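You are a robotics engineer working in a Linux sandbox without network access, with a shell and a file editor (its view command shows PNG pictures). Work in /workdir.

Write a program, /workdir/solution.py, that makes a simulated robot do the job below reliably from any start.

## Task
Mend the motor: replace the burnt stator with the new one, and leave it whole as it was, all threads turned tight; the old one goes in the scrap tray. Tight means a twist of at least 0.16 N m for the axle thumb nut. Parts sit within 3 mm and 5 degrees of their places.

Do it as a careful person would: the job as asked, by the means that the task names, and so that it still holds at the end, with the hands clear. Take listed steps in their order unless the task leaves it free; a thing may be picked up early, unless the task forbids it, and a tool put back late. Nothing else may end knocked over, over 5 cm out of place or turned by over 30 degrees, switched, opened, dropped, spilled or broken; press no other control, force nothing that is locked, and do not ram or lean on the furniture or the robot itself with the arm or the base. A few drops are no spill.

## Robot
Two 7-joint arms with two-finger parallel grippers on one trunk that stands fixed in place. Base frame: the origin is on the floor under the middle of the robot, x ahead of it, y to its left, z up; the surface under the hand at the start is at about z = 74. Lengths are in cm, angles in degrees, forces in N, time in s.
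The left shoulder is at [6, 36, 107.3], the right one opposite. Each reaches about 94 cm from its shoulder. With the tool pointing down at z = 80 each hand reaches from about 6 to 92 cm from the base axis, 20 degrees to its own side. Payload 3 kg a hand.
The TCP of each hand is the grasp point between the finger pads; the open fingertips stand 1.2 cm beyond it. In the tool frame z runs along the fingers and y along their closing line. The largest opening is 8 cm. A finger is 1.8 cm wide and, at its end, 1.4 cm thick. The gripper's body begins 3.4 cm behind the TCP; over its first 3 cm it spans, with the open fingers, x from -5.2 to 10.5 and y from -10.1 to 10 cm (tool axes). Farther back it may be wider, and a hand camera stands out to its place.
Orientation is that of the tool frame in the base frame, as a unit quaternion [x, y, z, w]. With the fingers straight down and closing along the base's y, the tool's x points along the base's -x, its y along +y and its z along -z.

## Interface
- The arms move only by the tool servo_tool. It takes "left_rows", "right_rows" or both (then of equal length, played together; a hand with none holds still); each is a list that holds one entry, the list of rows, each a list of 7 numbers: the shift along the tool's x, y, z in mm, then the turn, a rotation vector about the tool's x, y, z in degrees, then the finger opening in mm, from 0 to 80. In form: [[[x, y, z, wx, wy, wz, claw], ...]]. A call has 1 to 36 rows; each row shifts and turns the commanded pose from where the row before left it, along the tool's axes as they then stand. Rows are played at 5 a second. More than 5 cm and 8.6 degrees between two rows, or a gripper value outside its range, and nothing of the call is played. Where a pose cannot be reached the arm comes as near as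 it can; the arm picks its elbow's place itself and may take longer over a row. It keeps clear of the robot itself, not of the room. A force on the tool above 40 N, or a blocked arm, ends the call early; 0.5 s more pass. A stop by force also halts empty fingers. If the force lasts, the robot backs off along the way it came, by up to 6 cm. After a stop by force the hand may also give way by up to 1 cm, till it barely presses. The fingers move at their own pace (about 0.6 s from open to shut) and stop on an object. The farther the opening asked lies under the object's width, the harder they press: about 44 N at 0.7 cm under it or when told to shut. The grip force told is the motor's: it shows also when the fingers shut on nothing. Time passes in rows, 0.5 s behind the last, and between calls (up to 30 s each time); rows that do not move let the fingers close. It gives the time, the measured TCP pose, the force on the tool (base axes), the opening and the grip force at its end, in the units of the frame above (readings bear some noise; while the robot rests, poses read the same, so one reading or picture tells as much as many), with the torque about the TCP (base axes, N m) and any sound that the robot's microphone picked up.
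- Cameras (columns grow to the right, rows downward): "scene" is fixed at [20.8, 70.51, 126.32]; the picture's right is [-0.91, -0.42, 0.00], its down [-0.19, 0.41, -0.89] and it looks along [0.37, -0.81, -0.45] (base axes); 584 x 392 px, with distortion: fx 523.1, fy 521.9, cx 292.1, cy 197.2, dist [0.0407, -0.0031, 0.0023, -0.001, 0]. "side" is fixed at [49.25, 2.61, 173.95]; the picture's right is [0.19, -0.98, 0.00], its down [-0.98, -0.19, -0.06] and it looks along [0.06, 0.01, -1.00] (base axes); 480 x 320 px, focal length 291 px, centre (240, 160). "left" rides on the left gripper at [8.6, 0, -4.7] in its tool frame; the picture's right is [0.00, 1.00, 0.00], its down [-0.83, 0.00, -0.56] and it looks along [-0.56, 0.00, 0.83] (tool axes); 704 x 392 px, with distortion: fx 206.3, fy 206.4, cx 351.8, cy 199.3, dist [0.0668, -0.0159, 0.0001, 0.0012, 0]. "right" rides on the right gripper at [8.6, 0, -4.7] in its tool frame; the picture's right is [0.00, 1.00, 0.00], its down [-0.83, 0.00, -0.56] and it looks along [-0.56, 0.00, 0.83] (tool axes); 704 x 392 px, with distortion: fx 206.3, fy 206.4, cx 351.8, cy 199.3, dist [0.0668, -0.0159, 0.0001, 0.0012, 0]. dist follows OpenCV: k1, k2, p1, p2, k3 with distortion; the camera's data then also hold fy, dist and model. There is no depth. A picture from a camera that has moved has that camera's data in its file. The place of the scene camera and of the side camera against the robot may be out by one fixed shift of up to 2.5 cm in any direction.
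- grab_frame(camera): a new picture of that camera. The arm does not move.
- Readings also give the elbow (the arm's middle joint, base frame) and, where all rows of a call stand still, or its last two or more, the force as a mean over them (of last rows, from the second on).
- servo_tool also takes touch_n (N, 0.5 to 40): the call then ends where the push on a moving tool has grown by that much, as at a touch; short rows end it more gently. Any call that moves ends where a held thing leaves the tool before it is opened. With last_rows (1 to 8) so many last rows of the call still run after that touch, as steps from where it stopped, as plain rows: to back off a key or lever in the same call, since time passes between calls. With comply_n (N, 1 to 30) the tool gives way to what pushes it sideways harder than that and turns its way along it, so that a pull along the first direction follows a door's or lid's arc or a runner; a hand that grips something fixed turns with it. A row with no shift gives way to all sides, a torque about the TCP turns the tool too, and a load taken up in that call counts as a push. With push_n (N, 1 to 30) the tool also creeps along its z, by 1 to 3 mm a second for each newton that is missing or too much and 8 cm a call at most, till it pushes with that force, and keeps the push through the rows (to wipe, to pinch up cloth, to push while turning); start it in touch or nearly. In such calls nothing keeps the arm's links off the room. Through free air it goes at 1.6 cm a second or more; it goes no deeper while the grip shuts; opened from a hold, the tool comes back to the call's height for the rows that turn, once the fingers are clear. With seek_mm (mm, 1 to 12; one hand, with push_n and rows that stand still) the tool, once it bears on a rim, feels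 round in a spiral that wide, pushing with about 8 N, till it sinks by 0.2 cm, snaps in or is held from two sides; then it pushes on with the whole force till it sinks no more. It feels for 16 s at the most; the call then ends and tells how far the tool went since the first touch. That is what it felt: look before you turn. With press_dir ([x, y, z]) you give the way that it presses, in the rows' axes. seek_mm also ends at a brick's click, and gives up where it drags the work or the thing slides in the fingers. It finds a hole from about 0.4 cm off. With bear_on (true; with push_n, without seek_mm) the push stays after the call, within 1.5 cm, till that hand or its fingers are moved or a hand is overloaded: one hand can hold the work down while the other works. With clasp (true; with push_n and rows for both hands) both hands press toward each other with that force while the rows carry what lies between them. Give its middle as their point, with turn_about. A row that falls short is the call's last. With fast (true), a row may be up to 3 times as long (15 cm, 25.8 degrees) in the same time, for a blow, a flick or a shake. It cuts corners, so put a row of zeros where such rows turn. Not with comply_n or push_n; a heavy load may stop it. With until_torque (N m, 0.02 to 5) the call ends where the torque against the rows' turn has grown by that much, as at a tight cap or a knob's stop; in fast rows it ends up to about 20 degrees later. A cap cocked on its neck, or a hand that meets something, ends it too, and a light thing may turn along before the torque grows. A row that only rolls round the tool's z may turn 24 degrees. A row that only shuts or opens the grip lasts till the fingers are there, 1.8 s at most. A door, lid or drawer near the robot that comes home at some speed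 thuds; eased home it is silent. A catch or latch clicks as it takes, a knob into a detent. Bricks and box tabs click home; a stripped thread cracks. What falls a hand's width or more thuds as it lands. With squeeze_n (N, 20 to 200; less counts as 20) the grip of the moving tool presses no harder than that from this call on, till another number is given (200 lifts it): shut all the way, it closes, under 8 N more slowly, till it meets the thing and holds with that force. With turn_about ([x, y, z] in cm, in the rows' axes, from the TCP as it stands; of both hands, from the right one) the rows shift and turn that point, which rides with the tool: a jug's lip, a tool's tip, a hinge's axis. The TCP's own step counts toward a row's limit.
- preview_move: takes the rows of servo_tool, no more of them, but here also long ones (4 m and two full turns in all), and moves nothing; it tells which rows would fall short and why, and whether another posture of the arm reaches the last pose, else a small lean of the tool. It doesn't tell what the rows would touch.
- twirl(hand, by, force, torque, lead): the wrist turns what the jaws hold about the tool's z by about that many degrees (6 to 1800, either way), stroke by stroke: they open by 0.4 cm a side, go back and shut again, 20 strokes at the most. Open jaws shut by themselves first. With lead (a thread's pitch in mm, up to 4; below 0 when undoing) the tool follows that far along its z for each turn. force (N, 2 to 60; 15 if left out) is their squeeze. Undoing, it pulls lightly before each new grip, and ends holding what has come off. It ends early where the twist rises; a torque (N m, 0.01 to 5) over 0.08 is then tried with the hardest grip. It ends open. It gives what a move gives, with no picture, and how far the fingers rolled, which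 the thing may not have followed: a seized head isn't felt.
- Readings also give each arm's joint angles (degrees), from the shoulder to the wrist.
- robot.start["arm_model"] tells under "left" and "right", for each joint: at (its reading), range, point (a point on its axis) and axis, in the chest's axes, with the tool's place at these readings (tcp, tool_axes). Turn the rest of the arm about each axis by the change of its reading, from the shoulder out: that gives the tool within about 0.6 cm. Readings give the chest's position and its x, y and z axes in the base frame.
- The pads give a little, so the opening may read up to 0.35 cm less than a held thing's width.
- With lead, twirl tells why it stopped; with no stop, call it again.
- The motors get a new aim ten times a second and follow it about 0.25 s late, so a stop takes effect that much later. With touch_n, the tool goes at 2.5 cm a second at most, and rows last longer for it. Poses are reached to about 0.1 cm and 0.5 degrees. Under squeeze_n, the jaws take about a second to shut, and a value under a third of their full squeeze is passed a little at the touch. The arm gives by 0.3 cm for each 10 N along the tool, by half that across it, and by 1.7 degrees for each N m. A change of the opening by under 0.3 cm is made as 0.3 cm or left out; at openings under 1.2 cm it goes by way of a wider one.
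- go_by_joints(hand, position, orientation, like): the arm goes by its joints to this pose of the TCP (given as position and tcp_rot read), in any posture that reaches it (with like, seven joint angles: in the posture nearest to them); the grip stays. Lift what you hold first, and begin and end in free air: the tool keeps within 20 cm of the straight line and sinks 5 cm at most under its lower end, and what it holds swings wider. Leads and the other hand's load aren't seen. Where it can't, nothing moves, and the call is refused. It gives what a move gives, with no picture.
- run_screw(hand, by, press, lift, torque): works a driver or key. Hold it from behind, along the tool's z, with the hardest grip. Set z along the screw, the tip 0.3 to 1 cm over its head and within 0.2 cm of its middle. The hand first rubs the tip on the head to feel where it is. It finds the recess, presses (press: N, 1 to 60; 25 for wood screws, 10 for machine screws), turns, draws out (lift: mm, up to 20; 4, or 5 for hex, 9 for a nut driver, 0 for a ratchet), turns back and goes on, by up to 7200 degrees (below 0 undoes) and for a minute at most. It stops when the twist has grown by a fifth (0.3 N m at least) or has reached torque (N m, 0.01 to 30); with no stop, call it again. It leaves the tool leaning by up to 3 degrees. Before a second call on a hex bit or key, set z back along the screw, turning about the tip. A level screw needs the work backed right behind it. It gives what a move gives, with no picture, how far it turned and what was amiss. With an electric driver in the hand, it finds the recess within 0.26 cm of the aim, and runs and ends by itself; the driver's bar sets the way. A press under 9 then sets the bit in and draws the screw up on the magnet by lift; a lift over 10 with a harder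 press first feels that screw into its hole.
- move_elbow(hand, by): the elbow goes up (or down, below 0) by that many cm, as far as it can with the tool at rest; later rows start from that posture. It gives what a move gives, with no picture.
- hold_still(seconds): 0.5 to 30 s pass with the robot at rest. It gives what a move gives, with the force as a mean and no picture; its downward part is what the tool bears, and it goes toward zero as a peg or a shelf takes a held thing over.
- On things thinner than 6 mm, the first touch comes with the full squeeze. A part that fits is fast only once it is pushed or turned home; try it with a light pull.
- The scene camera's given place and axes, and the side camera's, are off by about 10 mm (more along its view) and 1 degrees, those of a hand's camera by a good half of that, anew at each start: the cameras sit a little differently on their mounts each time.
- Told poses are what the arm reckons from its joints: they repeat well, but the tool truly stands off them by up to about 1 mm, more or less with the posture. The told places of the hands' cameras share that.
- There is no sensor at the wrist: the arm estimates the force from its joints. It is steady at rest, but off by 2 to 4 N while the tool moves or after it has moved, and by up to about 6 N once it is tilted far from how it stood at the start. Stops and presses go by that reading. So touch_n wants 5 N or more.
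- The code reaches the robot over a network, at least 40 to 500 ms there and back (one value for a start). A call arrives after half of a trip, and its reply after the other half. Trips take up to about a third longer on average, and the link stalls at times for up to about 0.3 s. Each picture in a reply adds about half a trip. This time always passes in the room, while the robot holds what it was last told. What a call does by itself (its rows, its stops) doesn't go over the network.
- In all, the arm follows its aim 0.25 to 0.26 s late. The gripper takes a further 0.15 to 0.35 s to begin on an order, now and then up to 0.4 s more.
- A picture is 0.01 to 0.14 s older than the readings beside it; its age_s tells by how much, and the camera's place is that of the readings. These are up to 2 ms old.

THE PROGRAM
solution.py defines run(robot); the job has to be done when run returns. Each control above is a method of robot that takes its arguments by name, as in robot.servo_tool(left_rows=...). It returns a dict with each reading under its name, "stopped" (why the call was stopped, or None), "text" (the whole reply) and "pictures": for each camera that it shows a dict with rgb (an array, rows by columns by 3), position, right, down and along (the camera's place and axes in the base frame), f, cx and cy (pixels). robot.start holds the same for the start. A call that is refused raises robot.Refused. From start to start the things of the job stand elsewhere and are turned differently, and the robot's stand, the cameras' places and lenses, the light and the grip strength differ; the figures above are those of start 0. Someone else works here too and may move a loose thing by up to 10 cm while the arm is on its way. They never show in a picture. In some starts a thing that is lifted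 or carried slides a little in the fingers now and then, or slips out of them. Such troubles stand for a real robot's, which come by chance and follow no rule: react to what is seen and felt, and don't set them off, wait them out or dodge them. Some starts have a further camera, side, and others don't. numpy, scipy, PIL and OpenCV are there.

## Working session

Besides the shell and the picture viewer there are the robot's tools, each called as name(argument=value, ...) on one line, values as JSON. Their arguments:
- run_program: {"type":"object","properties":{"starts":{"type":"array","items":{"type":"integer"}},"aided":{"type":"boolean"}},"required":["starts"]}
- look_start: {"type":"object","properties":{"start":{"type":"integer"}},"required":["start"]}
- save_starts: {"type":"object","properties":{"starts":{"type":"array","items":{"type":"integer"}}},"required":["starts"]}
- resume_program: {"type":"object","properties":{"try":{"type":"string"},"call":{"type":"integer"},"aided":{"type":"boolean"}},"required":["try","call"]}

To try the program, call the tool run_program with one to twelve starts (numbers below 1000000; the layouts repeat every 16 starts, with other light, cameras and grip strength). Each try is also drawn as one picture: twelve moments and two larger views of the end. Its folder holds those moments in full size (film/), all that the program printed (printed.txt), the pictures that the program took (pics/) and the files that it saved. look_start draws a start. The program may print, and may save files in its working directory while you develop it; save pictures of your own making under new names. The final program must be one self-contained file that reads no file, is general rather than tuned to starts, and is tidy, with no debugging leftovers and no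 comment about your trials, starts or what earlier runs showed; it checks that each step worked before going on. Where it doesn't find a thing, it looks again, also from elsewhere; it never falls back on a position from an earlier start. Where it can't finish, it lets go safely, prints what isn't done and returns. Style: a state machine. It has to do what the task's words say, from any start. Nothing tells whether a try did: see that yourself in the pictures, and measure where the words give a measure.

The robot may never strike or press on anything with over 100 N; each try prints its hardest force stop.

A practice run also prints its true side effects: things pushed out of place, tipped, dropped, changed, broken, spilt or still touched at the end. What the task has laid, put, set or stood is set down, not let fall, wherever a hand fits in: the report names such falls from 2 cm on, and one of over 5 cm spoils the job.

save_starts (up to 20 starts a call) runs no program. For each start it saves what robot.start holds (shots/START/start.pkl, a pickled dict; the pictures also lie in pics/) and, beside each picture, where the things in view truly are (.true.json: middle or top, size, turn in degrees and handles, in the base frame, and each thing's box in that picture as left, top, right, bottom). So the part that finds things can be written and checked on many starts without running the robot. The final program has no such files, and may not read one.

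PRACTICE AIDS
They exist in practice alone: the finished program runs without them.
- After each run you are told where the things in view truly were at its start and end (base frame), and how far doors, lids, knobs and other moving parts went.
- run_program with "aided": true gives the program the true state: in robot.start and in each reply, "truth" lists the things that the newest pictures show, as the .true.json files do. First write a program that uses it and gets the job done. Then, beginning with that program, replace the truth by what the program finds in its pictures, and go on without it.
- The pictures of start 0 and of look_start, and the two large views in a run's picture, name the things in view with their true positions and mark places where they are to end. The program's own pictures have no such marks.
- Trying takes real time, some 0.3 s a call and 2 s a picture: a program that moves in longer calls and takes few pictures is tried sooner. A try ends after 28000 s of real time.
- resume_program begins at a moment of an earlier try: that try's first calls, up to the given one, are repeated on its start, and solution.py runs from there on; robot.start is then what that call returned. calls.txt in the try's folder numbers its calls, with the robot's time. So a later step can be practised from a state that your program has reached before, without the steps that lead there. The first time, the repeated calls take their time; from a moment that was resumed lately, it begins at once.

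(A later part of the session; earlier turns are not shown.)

run_program(starts=[1,3,5,7,8,10,12,14,18,20,25,27], aided=true)

```text
start 1: the program crashed; ended at 0 s after 1 calls; force stops 0; side effects: none; picture: runs/008_start1/film.png
truly, at the start (base frame, cm): new stator middle [56.7, -10.9, 74.7], turned -9.0 degrees; brass collar middle [70.5, -6.0, 81.5], turned -90.0 degrees; motor bell middle [70.5, -6.0, 79.9], turned -90.0 degrees; axle thumb nut middle [70.5, -6.0, 82.6], turned -90.0 degrees; burnt stator middle [70.5, -6.0, 79.5], turned -90.0 degrees; scrap tray top [72.0, 18.0, 74.4], turned -90.0 degrees; scrap tray middle [72.0, 18.0, 75.5], turned -90.0 degrees
truly, at the end (base frame, cm): new stator middle [56.7, -10.9, 74.7], turned -9.0 degrees; brass collar middle [70.5, -6.0, 81.5], turned -90.0 degrees; motor bell middle [70.5, -6.0, 79.9], turned -90.0 degrees; axle thumb nut middle [70.5, -6.0, 82.6], turned -90.0 degrees; burnt stator middle [70.5, -6.0, 79.5], turned -90.0 degrees; scrap tray top [72.0, 18.0, 74.4], turned -90.0 degrees; scrap tray middle [72.0, 18.0, 75.5], turned -90.0 degrees
Traceback (most recent call last):
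  File "solution.py", line 59, in run
    b.move([48,-20*sg,108]); a.move([48,20*sg,108])
    ~~~~~~^^^^^^^^^^^^^^^^^
  File "solution.py", line 42, in move
    s.servo(rows[i:i+36],**k)
    ~~~~~~~^^^^^^^^^^^^^^^^^^
  File "solution.py", line 24, in servo
    s.last=s.r.servo_tool(**{s.h+'_rows':[[list(map(float,r)) for r in rows]]}, **k); s.claw=rows[-1][6]
           ~~~~~~~~~~~~~~^^^^^^^^^^^^^^^^^^^^^^^^^^^^^^^^^^^^^^^^^^^^^^^^^^^^^^^^^^^
Refused: 80.1 is not a number from 0 to 80

start 3: the program ran to its end; ended at 82 s after 66 calls; force stops 0; side effects: none; picture: runs/008_start3/film.png
truly, at the start (base frame, cm): new stator middle [70.8, -28.1, 74.7], turned 105.0 degrees; brass collar middle [65.5, -11.0, 81.5], turned -90.0 degrees; motor bell middle [65.5, -11.0, 79.9], turned -90.0 degrees; axle thumb nut middle [65.5, -11.0, 82.6], turned -90.0 degrees; burnt stator middle [65.5, -11.0, 79.5], turned -90.0 degrees; scrap tray top [67.0, 13.0, 74.4], turned -90.0 degrees; scrap tray middle [67.0, 13.0, 75.5], turned -90.0 degrees
truly, at the end (base frame, cm): new stator middle [53.5, -29.0, 74.7], turned 105.0 degrees; brass collar middle [65.5, -11.0, 81.5], turned -90.0 degrees; motor bell middle [65.5, -11.0, 79.9], turned -90.0 degrees; axle thumb nut middle [65.5, -11.0, 82.6], turned -90.0 degrees; burnt stator middle [65.5, -11.0, 79.5], turned -90.0 degrees; scrap tray top [67.0, 13.0, 74.4], turned -90.0 degrees; leaflet middle [93.0, -19.6, 87.3], turned -99.0 degrees
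7, -0.05, 0.21] gap 4.75 35.8 J7 21.9 stopped in row 10 (right hand): the force on the tool changed by as much as was asked; the commanded pose now lies on the row's line, as far along as the tool got 
      new stator [53.4, -25.1, 74.7] 105.0 0 [74.0, 75.4]
   fine [ 0.05 -0.05 -0.08] [-0.01  0.05  0.04] [ 0.05 -0.07  0.03]
      new stator [53.4, -25.1, 74.7] 105.0 0 [74.0, 75.4]
grip t 50.4 p [53.5, -25.03, 75.43] e [ 0.09 -0.07 -0.01] yaw 0.1 tilt [-0.11 -0.  ] F [-0.1, -1.7, -0.7] M [0.29, -0.11, 0.03] gap 4.75 36.3 J7 21.7  
lifted t 52.3 p [53.43, -24.95, 85.96] e [-0.02  0.01 -0.04] yaw 0.1 tilt [-0.11  0.11] F [-0.8, -0.4, 0.0] M [0.21, -0.18, 0.1] gap 4.75 36.5 J7 16.7  
carried t 54.3 p [53.5, -35.04, 85.99] e [-0.   -0.04 -0.01] yaw -0.3 tilt [-0.   -0.11] F [0.5, -1.3, -1.3] M [0.22, 0.1, 0.15] gap 4.75 36.0 J7 3.8  
carried t 56.1 p [53.52, -27.01, 86.03] e [ 0.02 -0.01  0.03] yaw -0.3 tilt [0. 0.] F [-0.6, -2.1, 0.0] M [0.39, -0.24, 0.25] gap 4.75 36.6 J7 14.3  
      new stator [53.5, -27.1, 85.3] 105.0 0 [84.6, 86.0]
put t 60.2 p [53.52, -27.06, 75.44] e [0. 0. 0.] yaw -0.3 tilt [0. 0.] F [-0.4, -1.9, 0.7] M [0.19, -0.08, -0.06] gap 4.75 36.7 J7 19.0 stopped in row 11 (right hand): the force on the tool changed by as much as was asked; the commanded pose now lies on the row's line, as far along as the tool got 
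      new stator [53.5, -27.1, 74.7] 105.0 0 [74.0, 75.4]
   fine [ 0.    0.04 -0.03] [ 0.04 -0.06 -0.02] [-0.01  0.05  0.09]
      new stator [53.5, -27.1, 74.7] 105.0 0 [74.0, 75.4]
grip t 69.9 p [53.5, -27.0, 75.48] e [0.03 0.04 0.03] yaw 0.2 tilt [-0.11 -0.  ] F [-1.2, 0.0, -0.1] M [0.21, -0.16, 0.15] gap 4.75 36.0 J7 18.5  
lifted t 71.7 p [53.47, -27.01, 86.0] e [-0.04  0.05  0.  ] yaw 0.2 tilt [-0.11 -0.  ] F [0.5, -1.0, -2.0] M [0.14, 0.11, 0.14] gap 4.75 36.4 J7 13.8  
carried t 73.5 p [53.49, -36.95, 86.09] e [-0.01  0.05  0.09] yaw 0.2 tilt [ 0.23 -0.23] F [0.3, -0.5, -1.4] M [0.2, 0.0, 0.16] gap 4.75 36.3 J7 0.9  
carried t 75.1 p [53.47, -28.94, 86.02] e [-0.03  0.06  0.02] yaw 0.2 tilt [ 0.12 -0.23] F [-0.7, -1.5, -0.1] M [0.36, -0.1, 0.19] gap 4.75 36.0 J7 11.5  
      new stator [53.5, -29.0, 85.2] 105.0 0 [84.5, 86.0]
put t 78.9 p [53.53, -28.95, 75.48] e [0. 0. 0.] yaw 0.2 tilt [ 0.12 -0.23] F [-0.6, -1.7, 0.9] M [0.21, 0.04, 0.33] gap 4.75 36.0 J7 16.0 stopped in row 9 (right hand): the force on the tool changed by as much as was asked; the commanded pose now lies on the row's line, as far along as the tool got

start 5: the program ran to its end; ended at 69 s after 56 calls; force stops 0; side effects: none; picture: runs/008_start5/film.png
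truly, at the start (base frame, cm): new stator middle [55.6, -14.8, 74.7], turned 10.0 degrees; brass collar middle [70.5, -1.0, 81.5], turned -90.0 degrees; motor bell middle [70.5, -1.0, 79.9], turned -90.0 degrees; axle thumb nut middle [70.5, -1.0, 82.6], turned -90.0 degrees; burnt stator middle [70.5, -1.0, 79.5], turned -90.0 degrees; scrap tray top [72.0, 23.0, 74.4], turned -90.0 degrees; scrap tray middle [72.0, 23.0, 75.5], turned -90.0 degrees
truly, at the end (base frame, cm): new stator middle [58.4, -19.0, 74.7], turned -1.0 degrees; brass collar middle [70.5, -1.0, 81.5], turned -90.0 degrees; motor bell middle [70.5, -1.0, 79.9], turned -90.0 degrees; axle thumb nut middle [70.5, -1.0, 82.6], turned -90.0 degrees; burnt stator middle [70.5, -1.0, 79.5], turned -90.0 degrees; scrap tray top [72.0, 23.0, 74.4], turned -90.0 degrees
or [55.6, -14.8, 74.7] 10.0 0 [74.0, 75.4]
   fine [-0.01 -0.01 -0.04] [-0.03 -0.01  0.06] [ 0.06  0.04 -0.07]
      new stator [50.3, -17.9, 74.7] 6.0 0 [74.0, 75.4]
MOVED LATE [-5.3 -3.1  0. ]
      new stator [50.3, -17.9, 74.7] 6.0 0 [74.0, 75.4]
   fine [-0.02 -0.01 -0.04] [-0.01 -0.01  0.09] [-0.02  0.   -0.04]
      new stator [50.3, -17.9, 74.7] 6.0 0 [74.0, 75.4]
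grip t 37.1 p [50.28, -17.9, 75.36] e [-0.05 -0.02  0.01] yaw -0.0 tilt [0.11 0.  ] F [-0.1, 0.7, 1.2] M [-0.07, -0.09, 0.11] gap 4.68 46.4 J7 30.5  
lifted t 38.9 p [50.26, -17.93, 85.92] e [-0.04 -0.03 -0.08] yaw -0.0 tilt [0. 0.] F [1.1, 1.4, -0.2] M [-0.12, -0.01, -0.09] gap 4.68 45.6 J7 25.4  
carried t 40.9 p [58.5, -25.01, 85.99] e [ 0.   -0.01 -0.01] yaw -0.0 tilt [0.11 0.  ] F [0.2, 0.8, -1.7] M [-0.13, 0.05, -0.04] gap 4.68 45.8 J7 14.8  
carried t 42.5 p [58.52, -16.94, 85.98] e [ 0.02  0.06 -0.02] yaw 0.1 tilt [0.11 0.  ] F [-0.7, 1.4, 0.3] M [-0.29, -0.12, 0.06] gap 4.68 45.7 J7 25.0  
      new stator [58.5, -17.0, 85.3] 6.0 0 [84.6, 86.0]
put t 46.8 p [58.54, -17.01, 75.38] e [0. 0. 0.] yaw -0.0 tilt [0.11 0.  ] F [-0.2, 0.9, 2.0] M [-0.14, 0.08, 0.25] gap 4.68 45.4 J7 27.8 stopped in row 11 (right hand): the force on the tool changed by as much as was asked; the commanded pose now lies on the row's line, as far along as the tool got 
      new stator [58.5, -17.0, 74.7] 6.0 0 [74.0, 75.4]
   fine [-0.03  0.    0.02] [-0.04 -0.01  0.03] [ 0.03  0.04 -0.11]
      new stator [58.5, -17.0, 74.7] 6.0 0 [74.0, 75.4]
grip t 56.1 p [58.57, -16.97, 75.29] e [-0.04  0.03 -0.06] yaw -0.0 tilt [-0.23 -0.11] F [0.6, 1.8, 0.8] M [-0.26, -0.01, -0.06] gap 4.68 45.7 J7 27.6  
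lifted t 57.9 p [58.48, -17.0, 85.93] e [-0.06  0.01 -0.07] yaw -0.0 tilt [-0.34 -0.11] F [0.5, 1.2, -1.2] M [-0.02, 0.06, -0.05] gap 4.68 46.2 J7 24.6  
carried t 59.7 p [58.49, -27.05, 85.98] e [-0.01 -0.05 -0.02] yaw -0.0 tilt [-0.23  0.  ] F [0.2, 0.8, -0.2] M [-0.05, 0.02, -0.05] gap 4.68 46.0 J7 13.1  
carried t 61.3 p [58.5, -18.89, 85.97] e [ 0.    0.11 -0.03] yaw -0.0 tilt [-0.23  0.  ] F [-0.5, 2.1, -1.0] M [-0.25, -0.07, -0.04] gap 4.68 46.2 J7 22.3  
      new stator [58.4, -18.9, 85.4] 6.0 0 [84.7, 86.1]
put t 65.9 p [58.44, -18.97, 75.36] e [0. 0. 0.] yaw -0.0 tilt [-0.23  0.  ] F [0.3, 0.3, -0.1] M [-0.17, -0.07, 0.09] gap 4.62 46.0 J7 25.0 stopped in row 13 (right hand): the force on the tool changed by as much as was asked; the commanded pose now lies on the row's line, as far along as the tool got

start 7: the program ran to its end; ended at 78 s after 63 calls; force stops 0; side effects: none; picture: runs/008_start7/film.png
truly, at the start (base frame, cm): new stator middle [65.2, -14.4, 74.7], turned -60.0 degrees; brass collar middle [75.5, -1.0, 81.5], turned -90.0 degrees; motor bell middle [75.5, -1.0, 79.9], turned -90.0 degrees; axle thumb nut middle [75.5, -1.0, 82.6], turned -90.0 degrees; burnt stator middle [75.5, -1.0, 79.5], turned -90.0 degrees; scrap tray top [77.0, 23.0, 74.4], turned -90.0 degrees; scrap tray middle [77.0, 23.0, 75.5], turned -90.0 degrees
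truly, at the end (base frame, cm): new stator middle [63.5, -26.4, 74.7], turned -60.0 degrees; brass collar middle [75.5, -1.0, 81.5], turned -90.0 degrees; motor bell middle [75.5, -1.0, 79.9], turned -90.0 degrees; axle thumb nut middle [75.5, -1.0, 82.6], turned -90.0 degrees; burnt stator middle [75.5, -1.0, 79.5], turned -90.0 degrees; scrap tray top [77.0, 23.0, 74.4], turned -90.0 degrees; leaflet middle [101.6, -6.2, 87.3], turned -71.0 degrees
 [63.56, -14.99, 75.44] e [0. 0. 0.] yaw -0.0 tilt [-0.23  0.  ] F [1.4, 0.8, 0.9] M [-0.1, 0.16, 0.15] gap 4.61 47.1 J7 25.4 stopped in row 11 (right hand): the force on the tool changed by as much as was asked; the commanded pose now lies on the row's line, as far along as the tool got 
      new stator [63.5, -15.0, 74.7] -60.0 0 [74.0, 75.4]
   fine [-0.08  0.06  0.01] [ 0.   -0.02 -0.01]
      new stator [63.5, -15.0, 74.7] -60.0 0 [74.0, 75.4]
grip t 51.1 p [63.63, -15.1, 75.41] e [-0.01 -0.05  0.02] yaw 0.0 tilt [ 0.34 -0.11] F [2.9, 1.4, -0.1] M [-0.37, 0.16, 0.0] gap 4.61 46.9 J7 25.5  
lifted t 53.0 p [63.47, -15.03, 86.0] e [-0.09 -0.04 -0.  ] yaw -0.0 tilt [0.34 0.  ] F [1.8, 0.7, -2.3] M [-0.14, 0.15, -0.04] gap 4.61 46.9 J7 24.0  
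carried t 54.9 p [63.39, -25.0, 86.01] e [-0.11  0.    0.01] yaw -0.0 tilt [0.46 0.  ] F [1.0, -0.2, -1.4] M [-0.01, 0.07, -0.03] gap 4.61 47.4 J7 13.8  
carried t 56.5 p [63.37, -17.03, 85.94] e [-0.13 -0.03 -0.06] yaw -0.0 tilt [0.23 0.  ] F [2.7, 0.9, -0.7] M [-0.18, 0.19, 0.03] gap 4.61 47.4 J7 21.9  
      new stator [63.3, -17.1, 85.2] -60.0 0 [84.5, 85.9]
put t 60.9 p [63.4, -17.03, 75.4] e [0. 0. 0.] yaw -0.0 tilt [0.34 0.  ] F [0.4, -0.2, 1.2] M [-0.02, 0.08, 0.08] gap 4.61 46.8 J7 23.3 stopped in row 12 (right hand): the force on the tool changed by as much as was asked; the commanded pose now lies on the row's line, as far along as the tool got 
      new stator [63.3, -17.0, 74.7] -60.0 0 [74.0, 75.4]
   fine [ 0.    0.04 -0.01] [ 0.07 -0.04  0.  ] [ 0.03  0.06 -0.01]
      new stator [63.3, -17.0, 74.7] -60.0 0 [74.0, 75.4]
grip t 70.5 p [63.38, -17.01, 75.39] e [ 0.05  0.02 -0.02] yaw -0.0 tilt [-0.11 -0.11] F [0.9, 0.6, -1.0] M [-0.16, 0.06, -0.11] gap 4.61 46.6 J7 22.9  
lifted t 72.3 p [63.41, -17.08, 86.01] e [ 0.01 -0.05  0.01] yaw -0.0 tilt [-0.23 -0.11] F [0.2, -0.6, -0.5] M [0.0, -0.06, 0.06] gap 4.61 46.5 J7 21.4  
carried t 73.9 p [63.54, -27.01, 86.06] e [0. 0. 0.] yaw -0.0 tilt [-0.11  0.  ] F [-0.7, 2.2, -1.1] M [-0.4, 0.06, -0.06] gap 3.01 0.0 J7 11.1 stopped in row 6 (right hand): the held thing left the tool; the commanded pose is now the measured one ['heard: thud']
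      new stator [63.5, -26.4, 74.7] -60.0 0 [74.0, 75.4]
lost t 75.7 p [63.54, -27.01, 86.04] e [ 0.    0.   -0.02] yaw -0.0 tilt [-0.11 -0.11] F [-1.2, 2.2, 0.0] M [-0.39, 0.0, -0.09] gap 3.01 0.0 J7 11.2  
      new stator [63.5, -26.4, 74.7] -60.0 0 [74.0, 75.4]
      new stator [63.5, -26.4, 74.7] -60.0 0 [74.0, 75.4]

start 8: the program ran to its end; ended at 33 s after 20 calls; force stops 0; side effects: none; picture: runs/008_start8/film.png
truly, at the start (base frame, cm): new stator middle [83.8, -2.7, 74.7], turned -94.0 degrees; brass collar middle [75.5, -1.0, 81.5], turned -90.0 degrees; motor bell middle [75.5, -1.0, 79.9], turned -90.0 degrees; axle thumb nut middle [75.5, -1.0, 82.6], turned -90.0 degrees; burnt stator middle [75.5, -1.0, 79.5], turned -90.0 degrees; scrap tray top [77.0, 23.0, 74.4], turned -90.0 degrees; scrap tray middle [77.0, 23.0, 75.5], turned -90.0 degrees
truly, at the end (base frame, cm): new stator middle [83.8, -2.7, 74.7], turned -94.0 degrees; brass collar middle [75.5, -1.0, 81.5], turned -90.0 degrees; motor bell middle [75.5, -1.0, 79.9], turned -90.0 degrees; axle thumb nut middle [75.5, -1.0, 82.6], turned -90.0 degrees; burnt stator middle [75.5, -1.0, 79.5], turned -90.0 degrees; scrap tray top [77.0, 23.0, 74.4], turned -90.0 degrees; leaflet middle [99.3, 8.9, 87.3], turned -86.0 degrees; scrap tray middle [77.0, 23.0, 75.5], turned -90.0 degrees
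c0 t 9.9 p [75.49, -1.0, 97.94] e [-0.01  0.   -0.06] yaw -0.0 tilt [-0.11 -0.11] F [1.2, 1.3, -1.2] M [0.02, -0.05, 0.0] gap 8.0 0.1 J7 29.0  
c1 t 13.4 p [75.47, -1.0, 88.0] e [-0.03  0.    0.  ] yaw -65.1 tilt [-0.09 -0.35] F [1.2, 0.4, -0.4] M [-0.21, 0.02, -0.08] gap 8.0 0.1 J7 90.9  
c2 t 20.4 p [75.49, -0.97, 87.98] e [-0.01  0.03 -0.02] yaw 90.0 tilt [ 0.   -0.32] F [0.7, 0.0, -1.8] M [0.08, 0.1, 0.12] gap 8.0 0.0 J7 -55.6  
   fine [-0.03 -0.02  0.01] [0.02 0.03 0.  ] [0.03 0.03 0.  ]
c3 t 28.5 p [75.53, -0.97, 84.0] e [0.02 0.04 0.01] yaw -0.1 tilt [ 0.11 -0.11] F [-0.1, -0.5, -0.6] M [-0.1, -0.01, 0.02] gap 8.0 0.0 J7 29.3  
      new stator [83.8, -2.7, 74.7] -94.0 0 [74.0, 75.4]

start 10: the program ran to its end; ended at 91 s after 69 calls; force stops 0; side effects: none; picture: runs/008_start10/film.png
truly, at the start (base frame, cm): new stator middle [66.3, -18.0, 74.7], turned 164.0 degrees; brass collar middle [75.5, 4.0, 81.5], turned -90.0 degrees; motor bell middle [75.5, 4.0, 79.9], turned -90.0 degrees; axle thumb nut middle [75.5, 4.0, 82.6], turned -90.0 degrees; burnt stator middle [75.5, 4.0, 79.5], turned -90.0 degrees; scrap tray top [65.4, 4.5, 74.4], turned 89.0 degrees; scrap tray middle [65.4, 4.5, 75.5], turned 89.0 degrees
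truly, at the end (base frame, cm): new stator middle [63.4, -14.0, 74.7], turned 164.0 degrees; brass collar middle [75.5, 4.0, 81.5], turned -90.0 degrees; motor bell middle [75.5, 4.0, 79.9], turned -90.0 degrees; axle thumb nut middle [75.5, 4.0, 82.6], turned -90.0 degrees; burnt stator middle [75.5, 4.0, 79.5], turned -90.0 degrees; scrap tray top [65.4, 4.5, 74.4], turned 89.0 degrees; scrap tray middle [65.4, 4.5, 75.5], turned 89.0 degrees; leaflet middle [95.7, -2.8, 87.3], turned -73.0 degrees
 4.76 39.9 J7 24.9 stopped in row 11 (right hand): the force on the tool changed by as much as was asked; the commanded pose now lies on the row's line, as far along as the tool got 
      new stator [63.5, -10.0, 74.7] 164.0 0 [74.0, 75.4]
   fine [-0.07 -0.02 -0.06] [ 0.02 -0.01  0.06] [ 0.02 -0.01  0.06]
      new stator [63.5, -10.0, 74.7] 164.0 0 [74.0, 75.4]
grip t 59.6 p [63.58, -9.97, 75.42] e [0.   0.01 0.02] yaw -0.1 tilt [-0.11  0.11] F [0.2, -1.2, -0.8] M [0.2, -0.17, 0.01] gap 4.76 39.7 J7 25.0  
lifted t 61.4 p [63.49, -10.02, 86.01] e [-0.04 -0.01  0.01] yaw -0.0 tilt [-0.11  0.  ] F [1.6, -1.7, -2.1] M [0.26, -0.03, -0.02] gap 4.76 40.0 J7 24.9  
carried t 63.2 p [63.47, -19.99, 86.02] e [-0.03  0.01  0.02] yaw -0.0 tilt [-0.11  0.  ] F [1.1, 0.4, -0.5] M [-0.14, 0.14, -0.01] gap 4.76 39.6 J7 15.4  
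carried t 64.8 p [63.44, -11.96, 85.97] e [-0.06  0.04 -0.03] yaw 0.0 tilt [-0.11  0.11] F [0.7, -1.5, -1.1] M [0.21, -0.19, 0.0] gap 4.76 39.6 J7 23.2  
      new stator [63.4, -12.0, 85.2] 164.0 0 [84.5, 86.0]
put t 69.2 p [63.54, -11.98, 75.41] e [0. 0. 0.] yaw -0.1 tilt [-0.11  0.11] F [0.7, -2.3, 1.5] M [0.3, -0.1, 0.09] gap 4.76 39.8 J7 23.3 stopped in row 12 (right hand): the force on the tool changed by as much as was asked; the commanded pose now lies on the row's line, as far along as the tool got 
      new stator [63.5, -11.9, 74.7] 164.0 0 [74.0, 75.4]
   fine [-0.13  0.   -0.01] [0.03 0.   0.01] [ 0.04 -0.01  0.02]
      new stator [63.5, -11.9, 74.7] 164.0 0 [74.0, 75.4]
grip t 78.7 p [63.56, -11.98, 75.41] e [-0.07 -0.01  0.01] yaw -0.1 tilt [ 0.34 -0.11] F [-0.4, -0.7, -0.5] M [-0.02, -0.21, 0.01] gap 4.76 40.5 J7 23.8  
lifted t 80.5 p [63.4, -12.0, 85.97] e [-0.13 -0.03 -0.03] yaw -0.1 tilt [ 0.23 -0.11] F [-0.1, -2.4, -1.0] M [0.23, -0.03, -0.17] gap 4.76 39.8 J7 23.5  
carried t 82.5 p [63.43, -22.0, 85.97] e [-0.07  0.   -0.03] yaw 0.0 tilt [ 0.34 -0.11] F [0.7, -0.1, -1.6] M [-0.06, -0.02, 0.05] gap 4.76 40.2 J7 13.8  
carried t 84.3 p [63.4, -13.97, 85.96] e [-0.1   0.03 -0.04] yaw 0.3 tilt [ 0.23 -0.11] F [0.0, -2.2, -0.8] M [0.1, -0.08, 0.01] gap 4.76 40.1 J7 21.4  
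      new stator [63.3, -14.0, 85.3] 164.0 0 [84.6, 86.0]
put t 88.5 p [63.49, -14.03, 75.41] e [0. 0. 0.] yaw 0.3 tilt [ 0.34 -0.11] F [0.4, -1.2, 2.0] M [0.05, -0.12, 0.0] gap 4.76 40.3 J7 21.8 stopped in row 11 (right hand): the force on the tool changed by as much as was asked; the commanded pose now lies on the row's line, as far along as the tool got

start 12: the program ran to its end; ended at 68 s after 54 calls; force stops 1, the hardest at 40 N; side effects: none; picture: runs/008_start12/film.png
truly, at the start (base frame, cm): new stator middle [62.4, -28.9, 74.7], turned -126.0 degrees; brass collar middle [80.5, -11.0, 81.5], turned -90.0 degrees; motor bell middle [80.5, -11.0, 79.9], turned -90.0 degrees; axle thumb nut middle [80.5, -11.0, 82.6], turned -90.0 degrees; burnt stator middle [80.5, -11.0, 79.5], turned -90.0 degrees; scrap tray top [82.0, 13.0, 74.4], turned -90.0 degrees; leaflet middle [96.4, -20.4, 87.3], turned -93.0 degrees; scrap tray middle [82.0, 13.0, 75.5], turned -90.0 degrees
truly, at the end (base frame, cm): new stator middle [68.6, -29.1, 74.7], turned -120.0 degrees; brass collar middle [80.5, -11.0, 81.5], turned -90.0 degrees; motor bell middle [80.5, -11.0, 79.9], turned -90.0 degrees; axle thumb nut middle [80.5, -11.0, 82.6], turned -90.0 degrees; burnt stator middle [80.5, -11.0, 79.5], turned -90.0 degrees; scrap tray top [82.0, 13.0, 74.4], turned -90.0 degrees; leaflet middle [96.4, -20.4, 87.3], turned -93.0 degrees
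  0.09 -0.07] [ 0.   -0.07  0.05] [ 0.01 -0.03 -0.03]
      new stator [71.1, -23.9, 74.7] -125.0 0 [74.0, 75.4]
grip t 42.7 p [71.1, -23.9, 75.36] e [-0.   -0.07  0.01] yaw -0.1 tilt [-0.46  0.  ] F [-1.0, 0.2, -0.1] M [-0.02, -0.13, -0.05] gap 4.67 47.0 J7 14.2  ['stops so far: 1, the hardest at 40 N']
lifted t 44.5 p [71.12, -23.99, 85.98] e [ 0.02 -0.09 -0.02] yaw -0.1 tilt [-0.46  0.12] F [-1.5, -0.2, 0.3] M [0.01, -0.19, -0.06] gap 4.67 0.1 J7 13.4  ['stops so far: 1, the hardest at 40 N']
carried t 45.3 p [70.85, -24.95, 86.02] e [0. 0. 0.] yaw 0.0 tilt [-0.46  0.11] F [-1.7, 0.2, 0.5] M [-0.07, -0.27, -0.03] gap 3.0 0.1 J7 12.4 stopped in row 1 (right hand): the held thing left the tool; the commanded pose is now the measured one ['heard: thud', 'stops so far: 1, the hardest at 40 N']
      new stator [71.2, -23.9, 74.7] -120.0 0 [74.0, 75.4]
lost t 47.2 p [70.86, -24.99, 86.03] e [ 0.01 -0.04  0.01] yaw -0.1 tilt [-0.46  0.  ] F [-1.5, -0.2, 0.2] M [-0.02, -0.25, -0.06] gap 3.0 0.1 J7 12.5  ['stops so far: 1, the hardest at 40 N']
      new stator [71.2, -23.9, 74.7] -120.0 0 [74.0, 75.4]
      new stator [71.2, -23.9, 74.7] -120.0 0 [74.0, 75.4]
      new stator [71.2, -23.9, 74.7] -120.0 0 [74.0, 75.4]
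   fine [-0.01 -0.02 -0.01]
      new stator [71.2, -23.9, 74.7] -120.0 0 [74.0, 75.4]
grip t 54.8 p [71.21, -23.96, 75.42] e [ 0.01 -0.06  0.02] yaw -0.1 tilt [ 0.23 -0.23] F [-1.1, 0.3, 0.8] M [-0.02, -0.14, 0.12] gap 4.62 47.1 J7 14.4  ['stops so far: 1, the hardest at 40 N']
lifted t 56.6 p [71.2, -23.89, 85.96] e [-0.    0.01 -0.04] yaw -0.1 tilt [ 0.11 -0.23] F [0.5, -0.4, -1.5] M [0.11, -0.03, -0.09] gap 4.62 47.1 J7 13.6  ['stops so far: 1, the hardest at 40 N']
carried t 58.9 p [68.49, -37.04, 86.01] e [-0.01 -0.04  0.01] yaw -0.1 tilt [-0.11  0.11] F [-0.2, 0.5, -1.0] M [-0.15, -0.1, -0.08] gap 4.62 46.3 J7 0.8  ['stops so far: 1, the hardest at 40 N']
carried t 60.5 p [68.53, -29.0, 86.01] e [ 0.03 -0.    0.01] yaw 0.0 tilt [-0.11  0.11] F [-0.3, -0.4, 0.2] M [0.07, -0.18, -0.02] gap 4.62 47.1 J7 8.7  ['stops so far: 1, the hardest at 40 N']
      new stator [68.6, -29.0, 85.3] -120.0 0 [84.6, 86.0]
put t 64.8 p [68.59, -29.02, 75.42] e [0. 0. 0.] yaw -0.1 tilt [0.   0.11] F [-1.1, -0.6, 1.1] M [0.03, -0.26, -0.07] gap 4.62 47.2 J7 9.4 stopped in row 11 (right hand): the force on the tool changed by as much as was asked; the commanded pose now lies on the row's line, as far along as the tool got ['stops so far: 1, the hardest at 40 N']

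start 14: the program ran to its end; ended at 66 s after 58 calls; force stops 1, the hardest at 50 N; side effects: none; picture: runs/008_start14/film.png
truly, at the start (base frame, cm): new stator middle [68.3, -17.2, 74.7], turned 171.0 degrees; brass collar middle [75.5, -11.0, 81.5], turned -90.0 degrees; motor bell middle [75.5, -11.0, 79.9], turned -90.0 degrees; axle thumb nut middle [75.5, -11.0, 82.6], turned -90.0 degrees; burnt stator middle [75.5, -11.0, 79.5], turned -90.0 degrees; scrap tray top [77.0, 13.0, 74.4], turned -90.0 degrees; scrap tray middle [77.0, 13.0, 75.5], turned -90.0 degrees
truly, at the end (base frame, cm): new stator middle [63.5, -29.1, 74.7], turned 178.0 degrees; brass collar middle [75.5, -11.0, 81.5], turned -90.0 degrees; motor bell middle [75.5, -11.0, 79.9], turned -90.0 degrees; axle thumb nut middle [75.5, -11.0, 82.6], turned -90.0 degrees; burnt stator middle [75.5, -11.0, 79.5], turned -90.0 degrees; scrap tray top [77.0, 13.0, 74.4], turned -90.0 degrees; leaflet middle [104.4, -13.9, 87.3], turned -108.0 degrees
 M [-0.25, 0.04, -0.24] gap 4.73 43.7 J7 16.2  ['stops so far: 1, the hardest at 50 N']
lifted t 39.6 p [67.41, -21.96, 85.83] e [-0.09 -0.06 -0.17] yaw 0.1 tilt [-0.23  0.92] F [-1.5, 1.7, -1.4] M [-0.17, -0.19, -0.17] gap 4.73 43.8 J7 15.2  ['stops so far: 1, the hardest at 50 N']
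carried t 41.8 p [63.44, -35.11, 85.63] e [-0.06 -0.11 -0.37] yaw 0.0 tilt [-0.11  1.03] F [-2.0, 1.2, 1.6] M [-0.14, -0.15, -0.21] gap 4.73 43.6 J7 1.8  ['stops so far: 1, the hardest at 50 N']
carried t 43.5 p [63.44, -27.08, 85.79] e [0. 0. 0.] yaw 0.1 tilt [-0.12  0.92] F [-0.6, 1.1, 2.3] M [-0.14, -0.03, -0.2] gap 2.99 0.1 J7 10.4 stopped in row 6 (right hand): the held thing left the tool; the commanded pose is now the measured one ['heard: thud', 'stops so far: 1, the hardest at 50 N']
      new stator [63.4, -25.8, 74.7] 178.0 0 [74.0, 75.4]
lost t 45.2 p [63.43, -27.07, 85.79] e [-0.01  0.01  0.  ] yaw 0.1 tilt [-0.12  0.92] F [-0.6, 0.9, 2.3] M [-0.12, -0.04, -0.2] gap 2.99 0.0 J7 10.4  ['stops so far: 1, the hardest at 50 N']
      new stator [63.4, -25.8, 74.7] 178.0 0 [74.0, 75.4]
      new stator [63.4, -25.8, 74.7] 178.0 0 [74.0, 75.4]
      new stator [63.4, -25.8, 74.7] 178.0 0 [74.0, 75.4]
   fine [ 0.04 -0.03  0.07] [ 0.   -0.03 -0.06] [-0.01  0.07 -0.06]
      new stator [63.4, -25.8, 74.7] 178.0 0 [74.0, 75.4]
grip t 53.7 p [63.4, -25.73, 75.4] e [0.04 0.01 0.01] yaw -0.1 tilt [0.   0.11] F [-1.2, 1.4, 2.7] M [-0.19, -0.19, -0.14] gap 4.61 44.3 J7 14.3  ['stops so far: 1, the hardest at 50 N']
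lifted t 55.5 p [63.4, -25.82, 85.97] e [ 0.   -0.02 -0.03] yaw -0.1 tilt [-0.23  0.11] F [-0.7, 0.2, 0.4] M [-0.1, -0.07, -0.2] gap 4.61 44.1 J7 12.8  ['stops so far: 1, the hardest at 50 N']
carried t 57.5 p [63.49, -37.05, 86.01] e [-0.01 -0.05  0.01] yaw -0.1 tilt [-0.11  0.11] F [0.1, 0.8, 1.2] M [-0.1, 0.0, -0.18] gap 4.61 43.9 J7 0.5  ['stops so far: 1, the hardest at 50 N']
carried t 59.0 p [63.53, -28.98, 85.94] e [ 0.03  0.02 -0.06] yaw -0.1 tilt [-0.11  0.11] F [-1.0, 1.2, 0.0] M [0.04, -0.08, -0.31] gap 4.61 43.8 J7 9.2  ['stops so far: 1, the hardest at 50 N']
      new stator [63.5, -29.0, 85.2] 178.0 0 [84.5, 85.9]
put t 63.3 p [63.54, -29.04, 75.41] e [0. 0. 0.] yaw -0.1 tilt [0.   0.11] F [-0.1, 2.1, 0.3] M [-0.21, -0.06, -0.08] gap 4.61 44.2 J7 10.3 stopped in row 12 (right hand): the force on the tool changed by as much as was asked; the commanded pose now lies on the row's line, as far along as the tool got ['stops so far: 1, the hardest at 50 N']

start 18: the program ran to its end; ended at 97 s after 65 calls; force stops 0; side effects: none; picture: runs/008_start18/film.png
truly, at the start (base frame, cm): new stator middle [61.5, -16.5, 74.7], turned 129.0 degrees; brass collar middle [70.5, -16.0, 81.5], turned -90.0 degrees; motor bell middle [70.5, -16.0, 79.9], turned -90.0 degrees; axle thumb nut middle [70.5, -16.0, 82.6], turned -90.0 degrees; burnt stator middle [70.5, -16.0, 79.5], turned -90.0 degrees; scrap tray top [72.0, 8.0, 74.4], turned -90.0 degrees; scrap tray middle [72.0, 8.0, 75.5], turned -90.0 degrees
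truly, at the end (base frame, cm): new stator middle [58.7, -34.0, 74.7], turned 129.0 degrees; brass collar middle [70.5, -16.0, 81.5], turned -90.0 degrees; motor bell middle [70.5, -16.0, 79.9], turned -90.0 degrees; axle thumb nut middle [70.5, -16.0, 82.6], turned -90.0 degrees; burnt stator middle [70.5, -16.0, 79.5], turned -90.0 degrees; scrap tray top [72.0, 8.0, 74.4], turned -90.0 degrees
30.0, 75.34] e [0. 0. 0.] yaw -0.0 tilt [0. 0.] F [1.3, -0.5, 0.9] M [0.0, 0.1, 0.25] gap 4.72 39.1 J7 11.4 stopped in row 11 (right hand): the force on the tool changed by as much as was asked; the commanded pose now lies on the row's line, as far along as the tool got 
      new stator [58.4, -30.0, 74.7] 129.0 0 [74.0, 75.4]
   fine [ 0.05  0.01 -0.03] [0.06 0.01 0.  ] [-0.08  0.02  0.  ]
      new stator [58.4, -30.0, 74.7] 129.0 0 [74.0, 75.4]
grip t 62.5 p [58.35, -29.99, 75.39] e [ 0.02  0.03 -0.04] yaw -0.0 tilt [ 0.   -0.11] F [1.9, -1.4, 2.3] M [0.0, 0.16, 0.04] gap 4.72 39.1 J7 11.4  
lifted t 64.5 p [58.49, -29.93, 85.97] e [ 0.05  0.07 -0.03] yaw -0.0 tilt [ 0.   -0.11] F [1.9, 0.5, -1.3] M [-0.11, 0.16, 0.04] gap 4.72 39.1 J7 9.2  
carried t 66.7 p [58.52, -39.98, 85.99] e [ 0.02  0.02 -0.01] yaw -0.0 tilt [ 0.   -0.11] F [0.9, 1.1, -0.1] M [-0.16, 0.13, 0.01] gap 4.72 39.0 J7 -2.9  
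carried t 68.6 p [58.53, -31.94, 85.98] e [ 0.03  0.06 -0.02] yaw -0.0 tilt [0. 0.] F [1.9, 1.1, -1.0] M [-0.14, 0.11, 0.08] gap 4.72 39.5 J7 6.6  
      new stator [58.6, -31.9, 85.3] 129.0 0 [84.6, 86.0]
put t 73.4 p [58.53, -31.96, 75.41] e [0. 0. 0.] yaw -0.0 tilt [0. 0.] F [0.1, -0.6, 0.1] M [-0.04, -0.06, 0.21] gap 4.72 39.0 J7 8.4 stopped in row 11 (right hand): the force on the tool changed by as much as was asked; the commanded pose now lies on the row's line, as far along as the tool got 
      new stator [58.6, -31.9, 74.7] 129.0 0 [74.0, 75.4]
   fine [ 0.02  0.02 -0.02]
      new stator [58.6, -31.9, 74.7] 129.0 0 [74.0, 75.4]
grip t 83.0 p [58.54, -31.96, 75.41] e [0.02 0.   0.01] yaw -0.0 tilt [0. 0.] F [0.5, 0.9, 0.5] M [-0.15, 0.05, 0.04] gap 4.72 38.9 J7 8.3  
lifted t 85.0 p [58.55, -31.97, 85.92] e [ 0.03 -0.01 -0.08] yaw -0.0 tilt [-0.11  0.  ] F [0.0, -0.9, -1.1] M [-0.05, -0.09, -0.01] gap 4.72 39.2 J7 6.5  
carried t 87.2 p [58.54, -42.04, 85.98] e [ 0.04 -0.04 -0.02] yaw -0.0 tilt [0. 0.] F [1.7, 0.2, 0.3] M [-0.09, 0.29, 0.02] gap 4.72 39.0 J7 -5.6  
carried t 89.0 p [58.53, -34.0, 86.0] e [0.03 0.   0.  ] yaw -0.0 tilt [0. 0.] F [1.3, 0.4, 0.2] M [-0.1, 0.06, -0.02] gap 4.72 39.4 J7 3.9  
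      new stator [58.6, -34.0, 85.3] 129.0 0 [84.6, 86.0]
put t 94.0 p [58.58, -34.04, 75.4] e [0. 0. 0.] yaw -0.0 tilt [0. 0.] F [-0.5, 1.1, 0.9] M [-0.2, -0.13, 0.16] gap 4.72 39.1 J7 5.3 stopped in row 11 (right hand): the force on the tool changed by as much as was asked; the commanded pose now lies on the row's line, as far along as the tool got

start 20: the program ran to its end; ended at 95 s after 67 calls; force stops 6, the hardest at 53 N; side effects: none; picture: runs/008_start20/film.png
truly, at the start (base frame, cm): new stator middle [62.0, 1.8, 74.7], turned 91.0 degrees; brass collar middle [65.5, -11.0, 81.5], turned -90.0 degrees; motor bell middle [65.5, -11.0, 79.9], turned -90.0 degrees; axle thumb nut middle [65.5, -11.0, 82.6], turned -90.0 degrees; burnt stator middle [65.5, -11.0, 79.5], turned -90.0 degrees; scrap tray top [67.0, 13.0, 74.4], turned -90.0 degrees; scrap tray middle [67.0, 13.0, 75.5], turned -90.0 degrees; leaflet middle [84.2, -21.7, 87.3], turned -88.0 degrees
truly, at the end (base frame, cm): new stator middle [62.0, 0.8, 74.7], turned 89.0 degrees; brass collar middle [65.5, -11.0, 81.5], turned -90.0 degrees; motor bell middle [65.5, -11.0, 79.9], turned -90.0 degrees; axle thumb nut middle [65.5, -11.0, 82.6], turned -90.0 degrees; burnt stator middle [65.5, -11.0, 79.5], turned -90.0 degrees; scrap tray top [67.1, 13.5, 74.4], turned -90.0 degrees; leaflet middle [84.2, -21.7, 87.3], turned -88.0 degrees
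0 N (the readings are from after the stop); the commanded pose is now the measured one ['stops so far: 5, the hardest at 53 N']
lifted t 60.4 p [62.07, 1.83, 85.87] e [ 0.07  0.03 -0.13] yaw -0.7 tilt [ 0.11 -1.49] F [0.7, -2.4, 0.8] M [0.21, 0.14, -0.02] gap 3.0 0.1 J7 41.8  ['stops so far: 5, the hardest at 53 N']
carried t 65.2 p [53.47, -35.02, 85.9] e [-0.03 -0.02 -0.1 ] yaw -0.7 tilt [ 0.11 -1.49] F [-0.9, 0.0, 0.0] M [-0.15, 0.22, -0.13] gap 3.0 0.0 J7 6.1  ['stops so far: 5, the hardest at 53 N']
carried t 67.1 p [53.45, -26.96, 85.91] e [-0.05  0.04 -0.09] yaw -0.7 tilt [ 0.11 -1.49] F [1.2, -1.3, 1.2] M [-0.06, 0.14, -0.03] gap 3.0 0.1 J7 16.6  ['stops so far: 5, the hardest at 53 N']
      new stator [61.9, 1.1, 74.7] 89.0 0 [74.0, 75.4]
lost t 69.1 p [53.44, -26.97, 85.9] e [-0.06  0.03 -0.1 ] yaw -0.7 tilt [ 0.11 -1.49] F [1.3, -1.2, 1.2] M [-0.07, 0.14, -0.03] gap 3.0 0.0 J7 16.6  ['stops so far: 5, the hardest at 53 N']
      new stator [61.9, 1.1, 74.7] 89.0 0 [74.0, 75.4]
      new stator [61.9, 1.1, 74.7] 89.0 0 [74.0, 75.4]
      new stator [61.9, 1.1, 74.7] 89.0 0 [74.0, 75.4]
   fine [0.02 0.14 0.6 ] [0.02 0.15 0.57] [0.03 0.13 0.52]
      new stator [61.9, 1.1, 74.7] 89.0 0 [74.0, 75.4]
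grip t 81.3 p [61.99, 0.85, 75.92] e [0. 0. 0.] yaw -0.6 tilt [ 0.1  -2.63] F [-1.8, 3.3, 4.6] M [0.06, -0.08, -0.09] gap 4.6 38.5 J7 43.2 stopped in row 1 (right hand): the force on the tool passed its limit at 42 N (the readings are from after the stop); the commanded pose is now the measured one ['stops so far: 6, the hardest at 53 N']
lifted t 83.2 p [61.91, 0.86, 85.89] e [ 0.01 -0.24 -0.11] yaw -0.6 tilt [ 0.1  -2.41] F [1.9, -0.2, 0.1] M [0.01, 0.23, -0.02] gap 3.04 0.0 J7 41.5  ['stops so far: 6, the hardest at 53 N']
carried t 88.1 p [53.46, -37.27, 85.77] e [-0.04 -0.27 -0.23] yaw -0.6 tilt [ 0.1  -2.41] F [0.9, -0.1, 0.1] M [0.08, 0.2, -0.01] gap 3.04 0.0 J7 4.6  ['stops so far: 6, the hardest at 53 N']
carried t 90.1 p [53.51, -29.2, 85.81] e [ 0.01 -0.2  -0.19] yaw -0.6 tilt [ 0.1  -2.52] F [0.2, -1.2, -1.2] M [0.16, -0.08, 0.0] gap 3.04 0.0 J7 15.1  ['stops so far: 6, the hardest at 53 N']
      new stator [62.0, 0.8, 74.7] 89.0 0 [74.0, 75.4]
lost t 92.1 p [53.5, -29.21, 85.81] e [-0.   -0.21 -0.19] yaw -0.6 tilt [ 0.1  -2.41] F [0.1, -1.1, -1.3] M [0.15, -0.09, 0.0] gap 3.04 0.0 J7 15.1  ['stops so far: 6, the hardest at 53 N']
      new stator [62.0, 0.8, 74.7] 89.0 0 [74.0, 75.4]
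      new stator [62.0, 0.8, 74.7] 89.0 0 [74.0, 75.4]

start 25: the program ran to its end; ended at 101 s after 65 calls; force stops 0; side effects: none; picture: runs/008_start25/film.png
truly, at the start (base frame, cm): new stator middle [58.4, -15.5, 74.7], turned 78.0 degrees; brass collar middle [50.5, -11.0, 81.5], turned -90.0 degrees; motor bell middle [50.5, -11.0, 79.9], turned -90.0 degrees; axle thumb nut middle [50.5, -11.0, 82.6], turned -90.0 degrees; burnt stator middle [50.5, -11.0, 79.5], turned -90.0 degrees; scrap tray top [52.0, 13.0, 74.4], turned -90.0 degrees; scrap tray middle [52.0, 13.0, 75.5], turned -90.0 degrees; leaflet middle [79.7, -10.0, 87.3], turned -103.0 degrees
truly, at the end (base frame, cm): new stator middle [38.6, -29.1, 74.7], turned 78.0 degrees; brass collar middle [50.5, -11.0, 81.5], turned -90.0 degrees; motor bell middle [50.5, -11.0, 79.9], turned -90.0 degrees; axle thumb nut middle [50.5, -11.0, 82.6], turned -90.0 degrees; burnt stator middle [50.5, -11.0, 79.5], turned -90.0 degrees; scrap tray top [52.0, 13.0, 74.4], turned -90.0 degrees; leaflet middle [79.7, -10.0, 87.3], turned -103.0 degrees
 2.1] M [0.01, 0.05, -0.03] gap 4.75 42.3 J7 42.0 stopped in row 11 (right hand): the force on the tool changed by as much as was asked; the commanded pose now lies on the row's line, as far along as the tool got 
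      new stator [38.6, -24.9, 74.7] 78.0 0 [74.0, 75.4]
   fine [-0.06 -0.11  0.  ] [0.06 0.05 0.02] [-0.04  0.04  0.  ]
      new stator [38.6, -24.9, 74.7] 78.0 0 [74.0, 75.4]
grip t 64.8 p [38.49, -24.93, 75.39] e [-0.04 -0.03  0.01] yaw 0.1 tilt [ 0.   -0.23] F [0.1, 0.1, -0.4] M [-0.11, -0.03, -0.14] gap 4.75 41.6 J7 50.9  
lifted t 67.1 p [38.53, -24.99, 86.01] e [ 0.   -0.03  0.01] yaw 0.1 tilt [ 0.   -0.23] F [0.0, -0.7, -1.8] M [0.16, -0.06, -0.01] gap 4.75 41.7 J7 8.8  
carried t 69.3 p [38.43, -35.03, 86.01] e [-0.07 -0.03  0.01] yaw 0.1 tilt [ 0.   -0.23] F [-0.2, 0.7, -0.4] M [-0.03, -0.01, -0.02] gap 4.75 41.8 J7 -7.2  
carried t 71.4 p [38.51, -27.0, 85.99] e [ 0.01  0.   -0.01] yaw 0.1 tilt [ 0.   -0.23] F [0.4, -0.7, -0.4] M [0.21, -0.03, -0.24] gap 4.75 42.3 J7 5.7  
      new stator [38.6, -27.1, 85.3] 78.0 0 [84.6, 86.0]
put t 76.5 p [38.49, -27.03, 75.41] e [0. 0. 0.] yaw 0.1 tilt [ 0.   -0.23] F [-0.8, 0.6, 1.3] M [-0.05, -0.14, -0.13] gap 4.75 41.9 J7 52.6 stopped in row 11 (right hand): the force on the tool changed by as much as was asked; the commanded pose now lies on the row's line, as far along as the tool got 
      new stator [38.6, -27.1, 74.7] 78.0 0 [74.0, 75.4]
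   fine [ 0.01 -0.01 -0.01]
      new stator [38.6, -27.1, 74.7] 78.0 0 [74.0, 75.4]
grip t 86.6 p [38.5, -27.06, 75.42] e [ 0.01 -0.03  0.02] yaw 0.0 tilt [-0.11  0.11] F [1.1, 0.8, 0.7] M [0.13, -0.07, -0.26] gap 4.75 42.2 J7 54.8  
lifted t 88.7 p [38.49, -27.06, 85.98] e [-0.   -0.03 -0.02] yaw 0.1 tilt [-0.23 -0.11] F [-0.7, -1.2, -0.3] M [0.16, -0.16, -0.11] gap 4.75 41.8 J7 -0.8  
carried t 90.8 p [38.46, -37.07, 85.98] e [-0.04 -0.07 -0.02] yaw -0.3 tilt [-0.11  0.11] F [-1.1, 0.2, -1.1] M [0.1, -0.29, -0.09] gap 4.75 41.8 J7 -15.5  
carried t 92.6 p [38.48, -28.99, 86.04] e [-0.02  0.01  0.04] yaw -0.3 tilt [-0.11  0.11] F [-1.1, -0.5, -1.3] M [0.03, -0.12, -0.39] gap 4.75 42.2 J7 -3.3  
      new stator [38.6, -29.1, 85.3] 78.0 0 [84.6, 86.0]
put t 97.9 p [38.51, -29.04, 75.42] e [0. 0. 0.] yaw -0.2 tilt [-0.11  0.11] F [-0.8, -0.6, 0.5] M [-0.03, -0.13, -0.12] gap 4.75 41.9 J7 59.3 stopped in row 10 (right hand): the force on the tool changed by as much as was asked; the commanded pose now lies on the row's line, as far along as the tool got

start 27: the program crashed; ended at 0 s after 1 calls; force stops 0; side effects: none; picture: runs/008_start27/film.png
truly, at the start (base frame, cm): new stator middle [69.6, -23.2, 74.7], turned -4.0 degrees; brass collar middle [75.5, -6.0, 81.5], turned -90.0 degrees; motor bell middle [75.5, -6.0, 79.9], turned -90.0 degrees; axle thumb nut middle [75.5, -6.0, 82.6], turned -90.0 degrees; burnt stator middle [75.5, -6.0, 79.5], turned -90.0 degrees; scrap tray top [77.0, 18.0, 74.4], turned -90.0 degrees; scrap tray middle [77.0, 18.0, 75.5], turned -90.0 degrees
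truly, at the end (base frame, cm): new stator middle [69.6, -23.2, 74.7], turned -4.0 degrees; brass collar middle [75.5, -6.0, 81.5], turned -90.0 degrees; motor bell middle [75.5, -6.0, 79.9], turned -90.0 degrees; axle thumb nut middle [75.5, -6.0, 82.6], turned -90.0 degrees; burnt stator middle [75.5, -6.0, 79.5], turned -90.0 degrees; scrap tray top [77.0, 18.0, 74.4], turned -90.0 degrees; scrap tray middle [77.0, 18.0, 75.5], turned -90.0 degrees
Traceback (most recent call last):
  File "solution.py", line 59, in run
    b.move([48,-20*sg,108]); a.move([48,20*sg,108])
    ~~~~~~^^^^^^^^^^^^^^^^^
  File "solution.py", line 42, in move
    s.servo(rows[i:i+36],**k)
    ~~~~~~~^^^^^^^^^^^^^^^^^^
  File "solution.py", line 24, in servo
    s.last=s.r.servo_tool(**{s.h+'_rows':[[list(map(float,r)) for r in rows]]}, **k); s.claw=rows[-1][6]
           ~~~~~~~~~~~~~~^^^^^^^^^^^^^^^^^^^^^^^^^^^^^^^^^^^^^^^^^^^^^^^^^^^^^^^^^^^
Refused: 80.1 is not a number from 0 to 80
```

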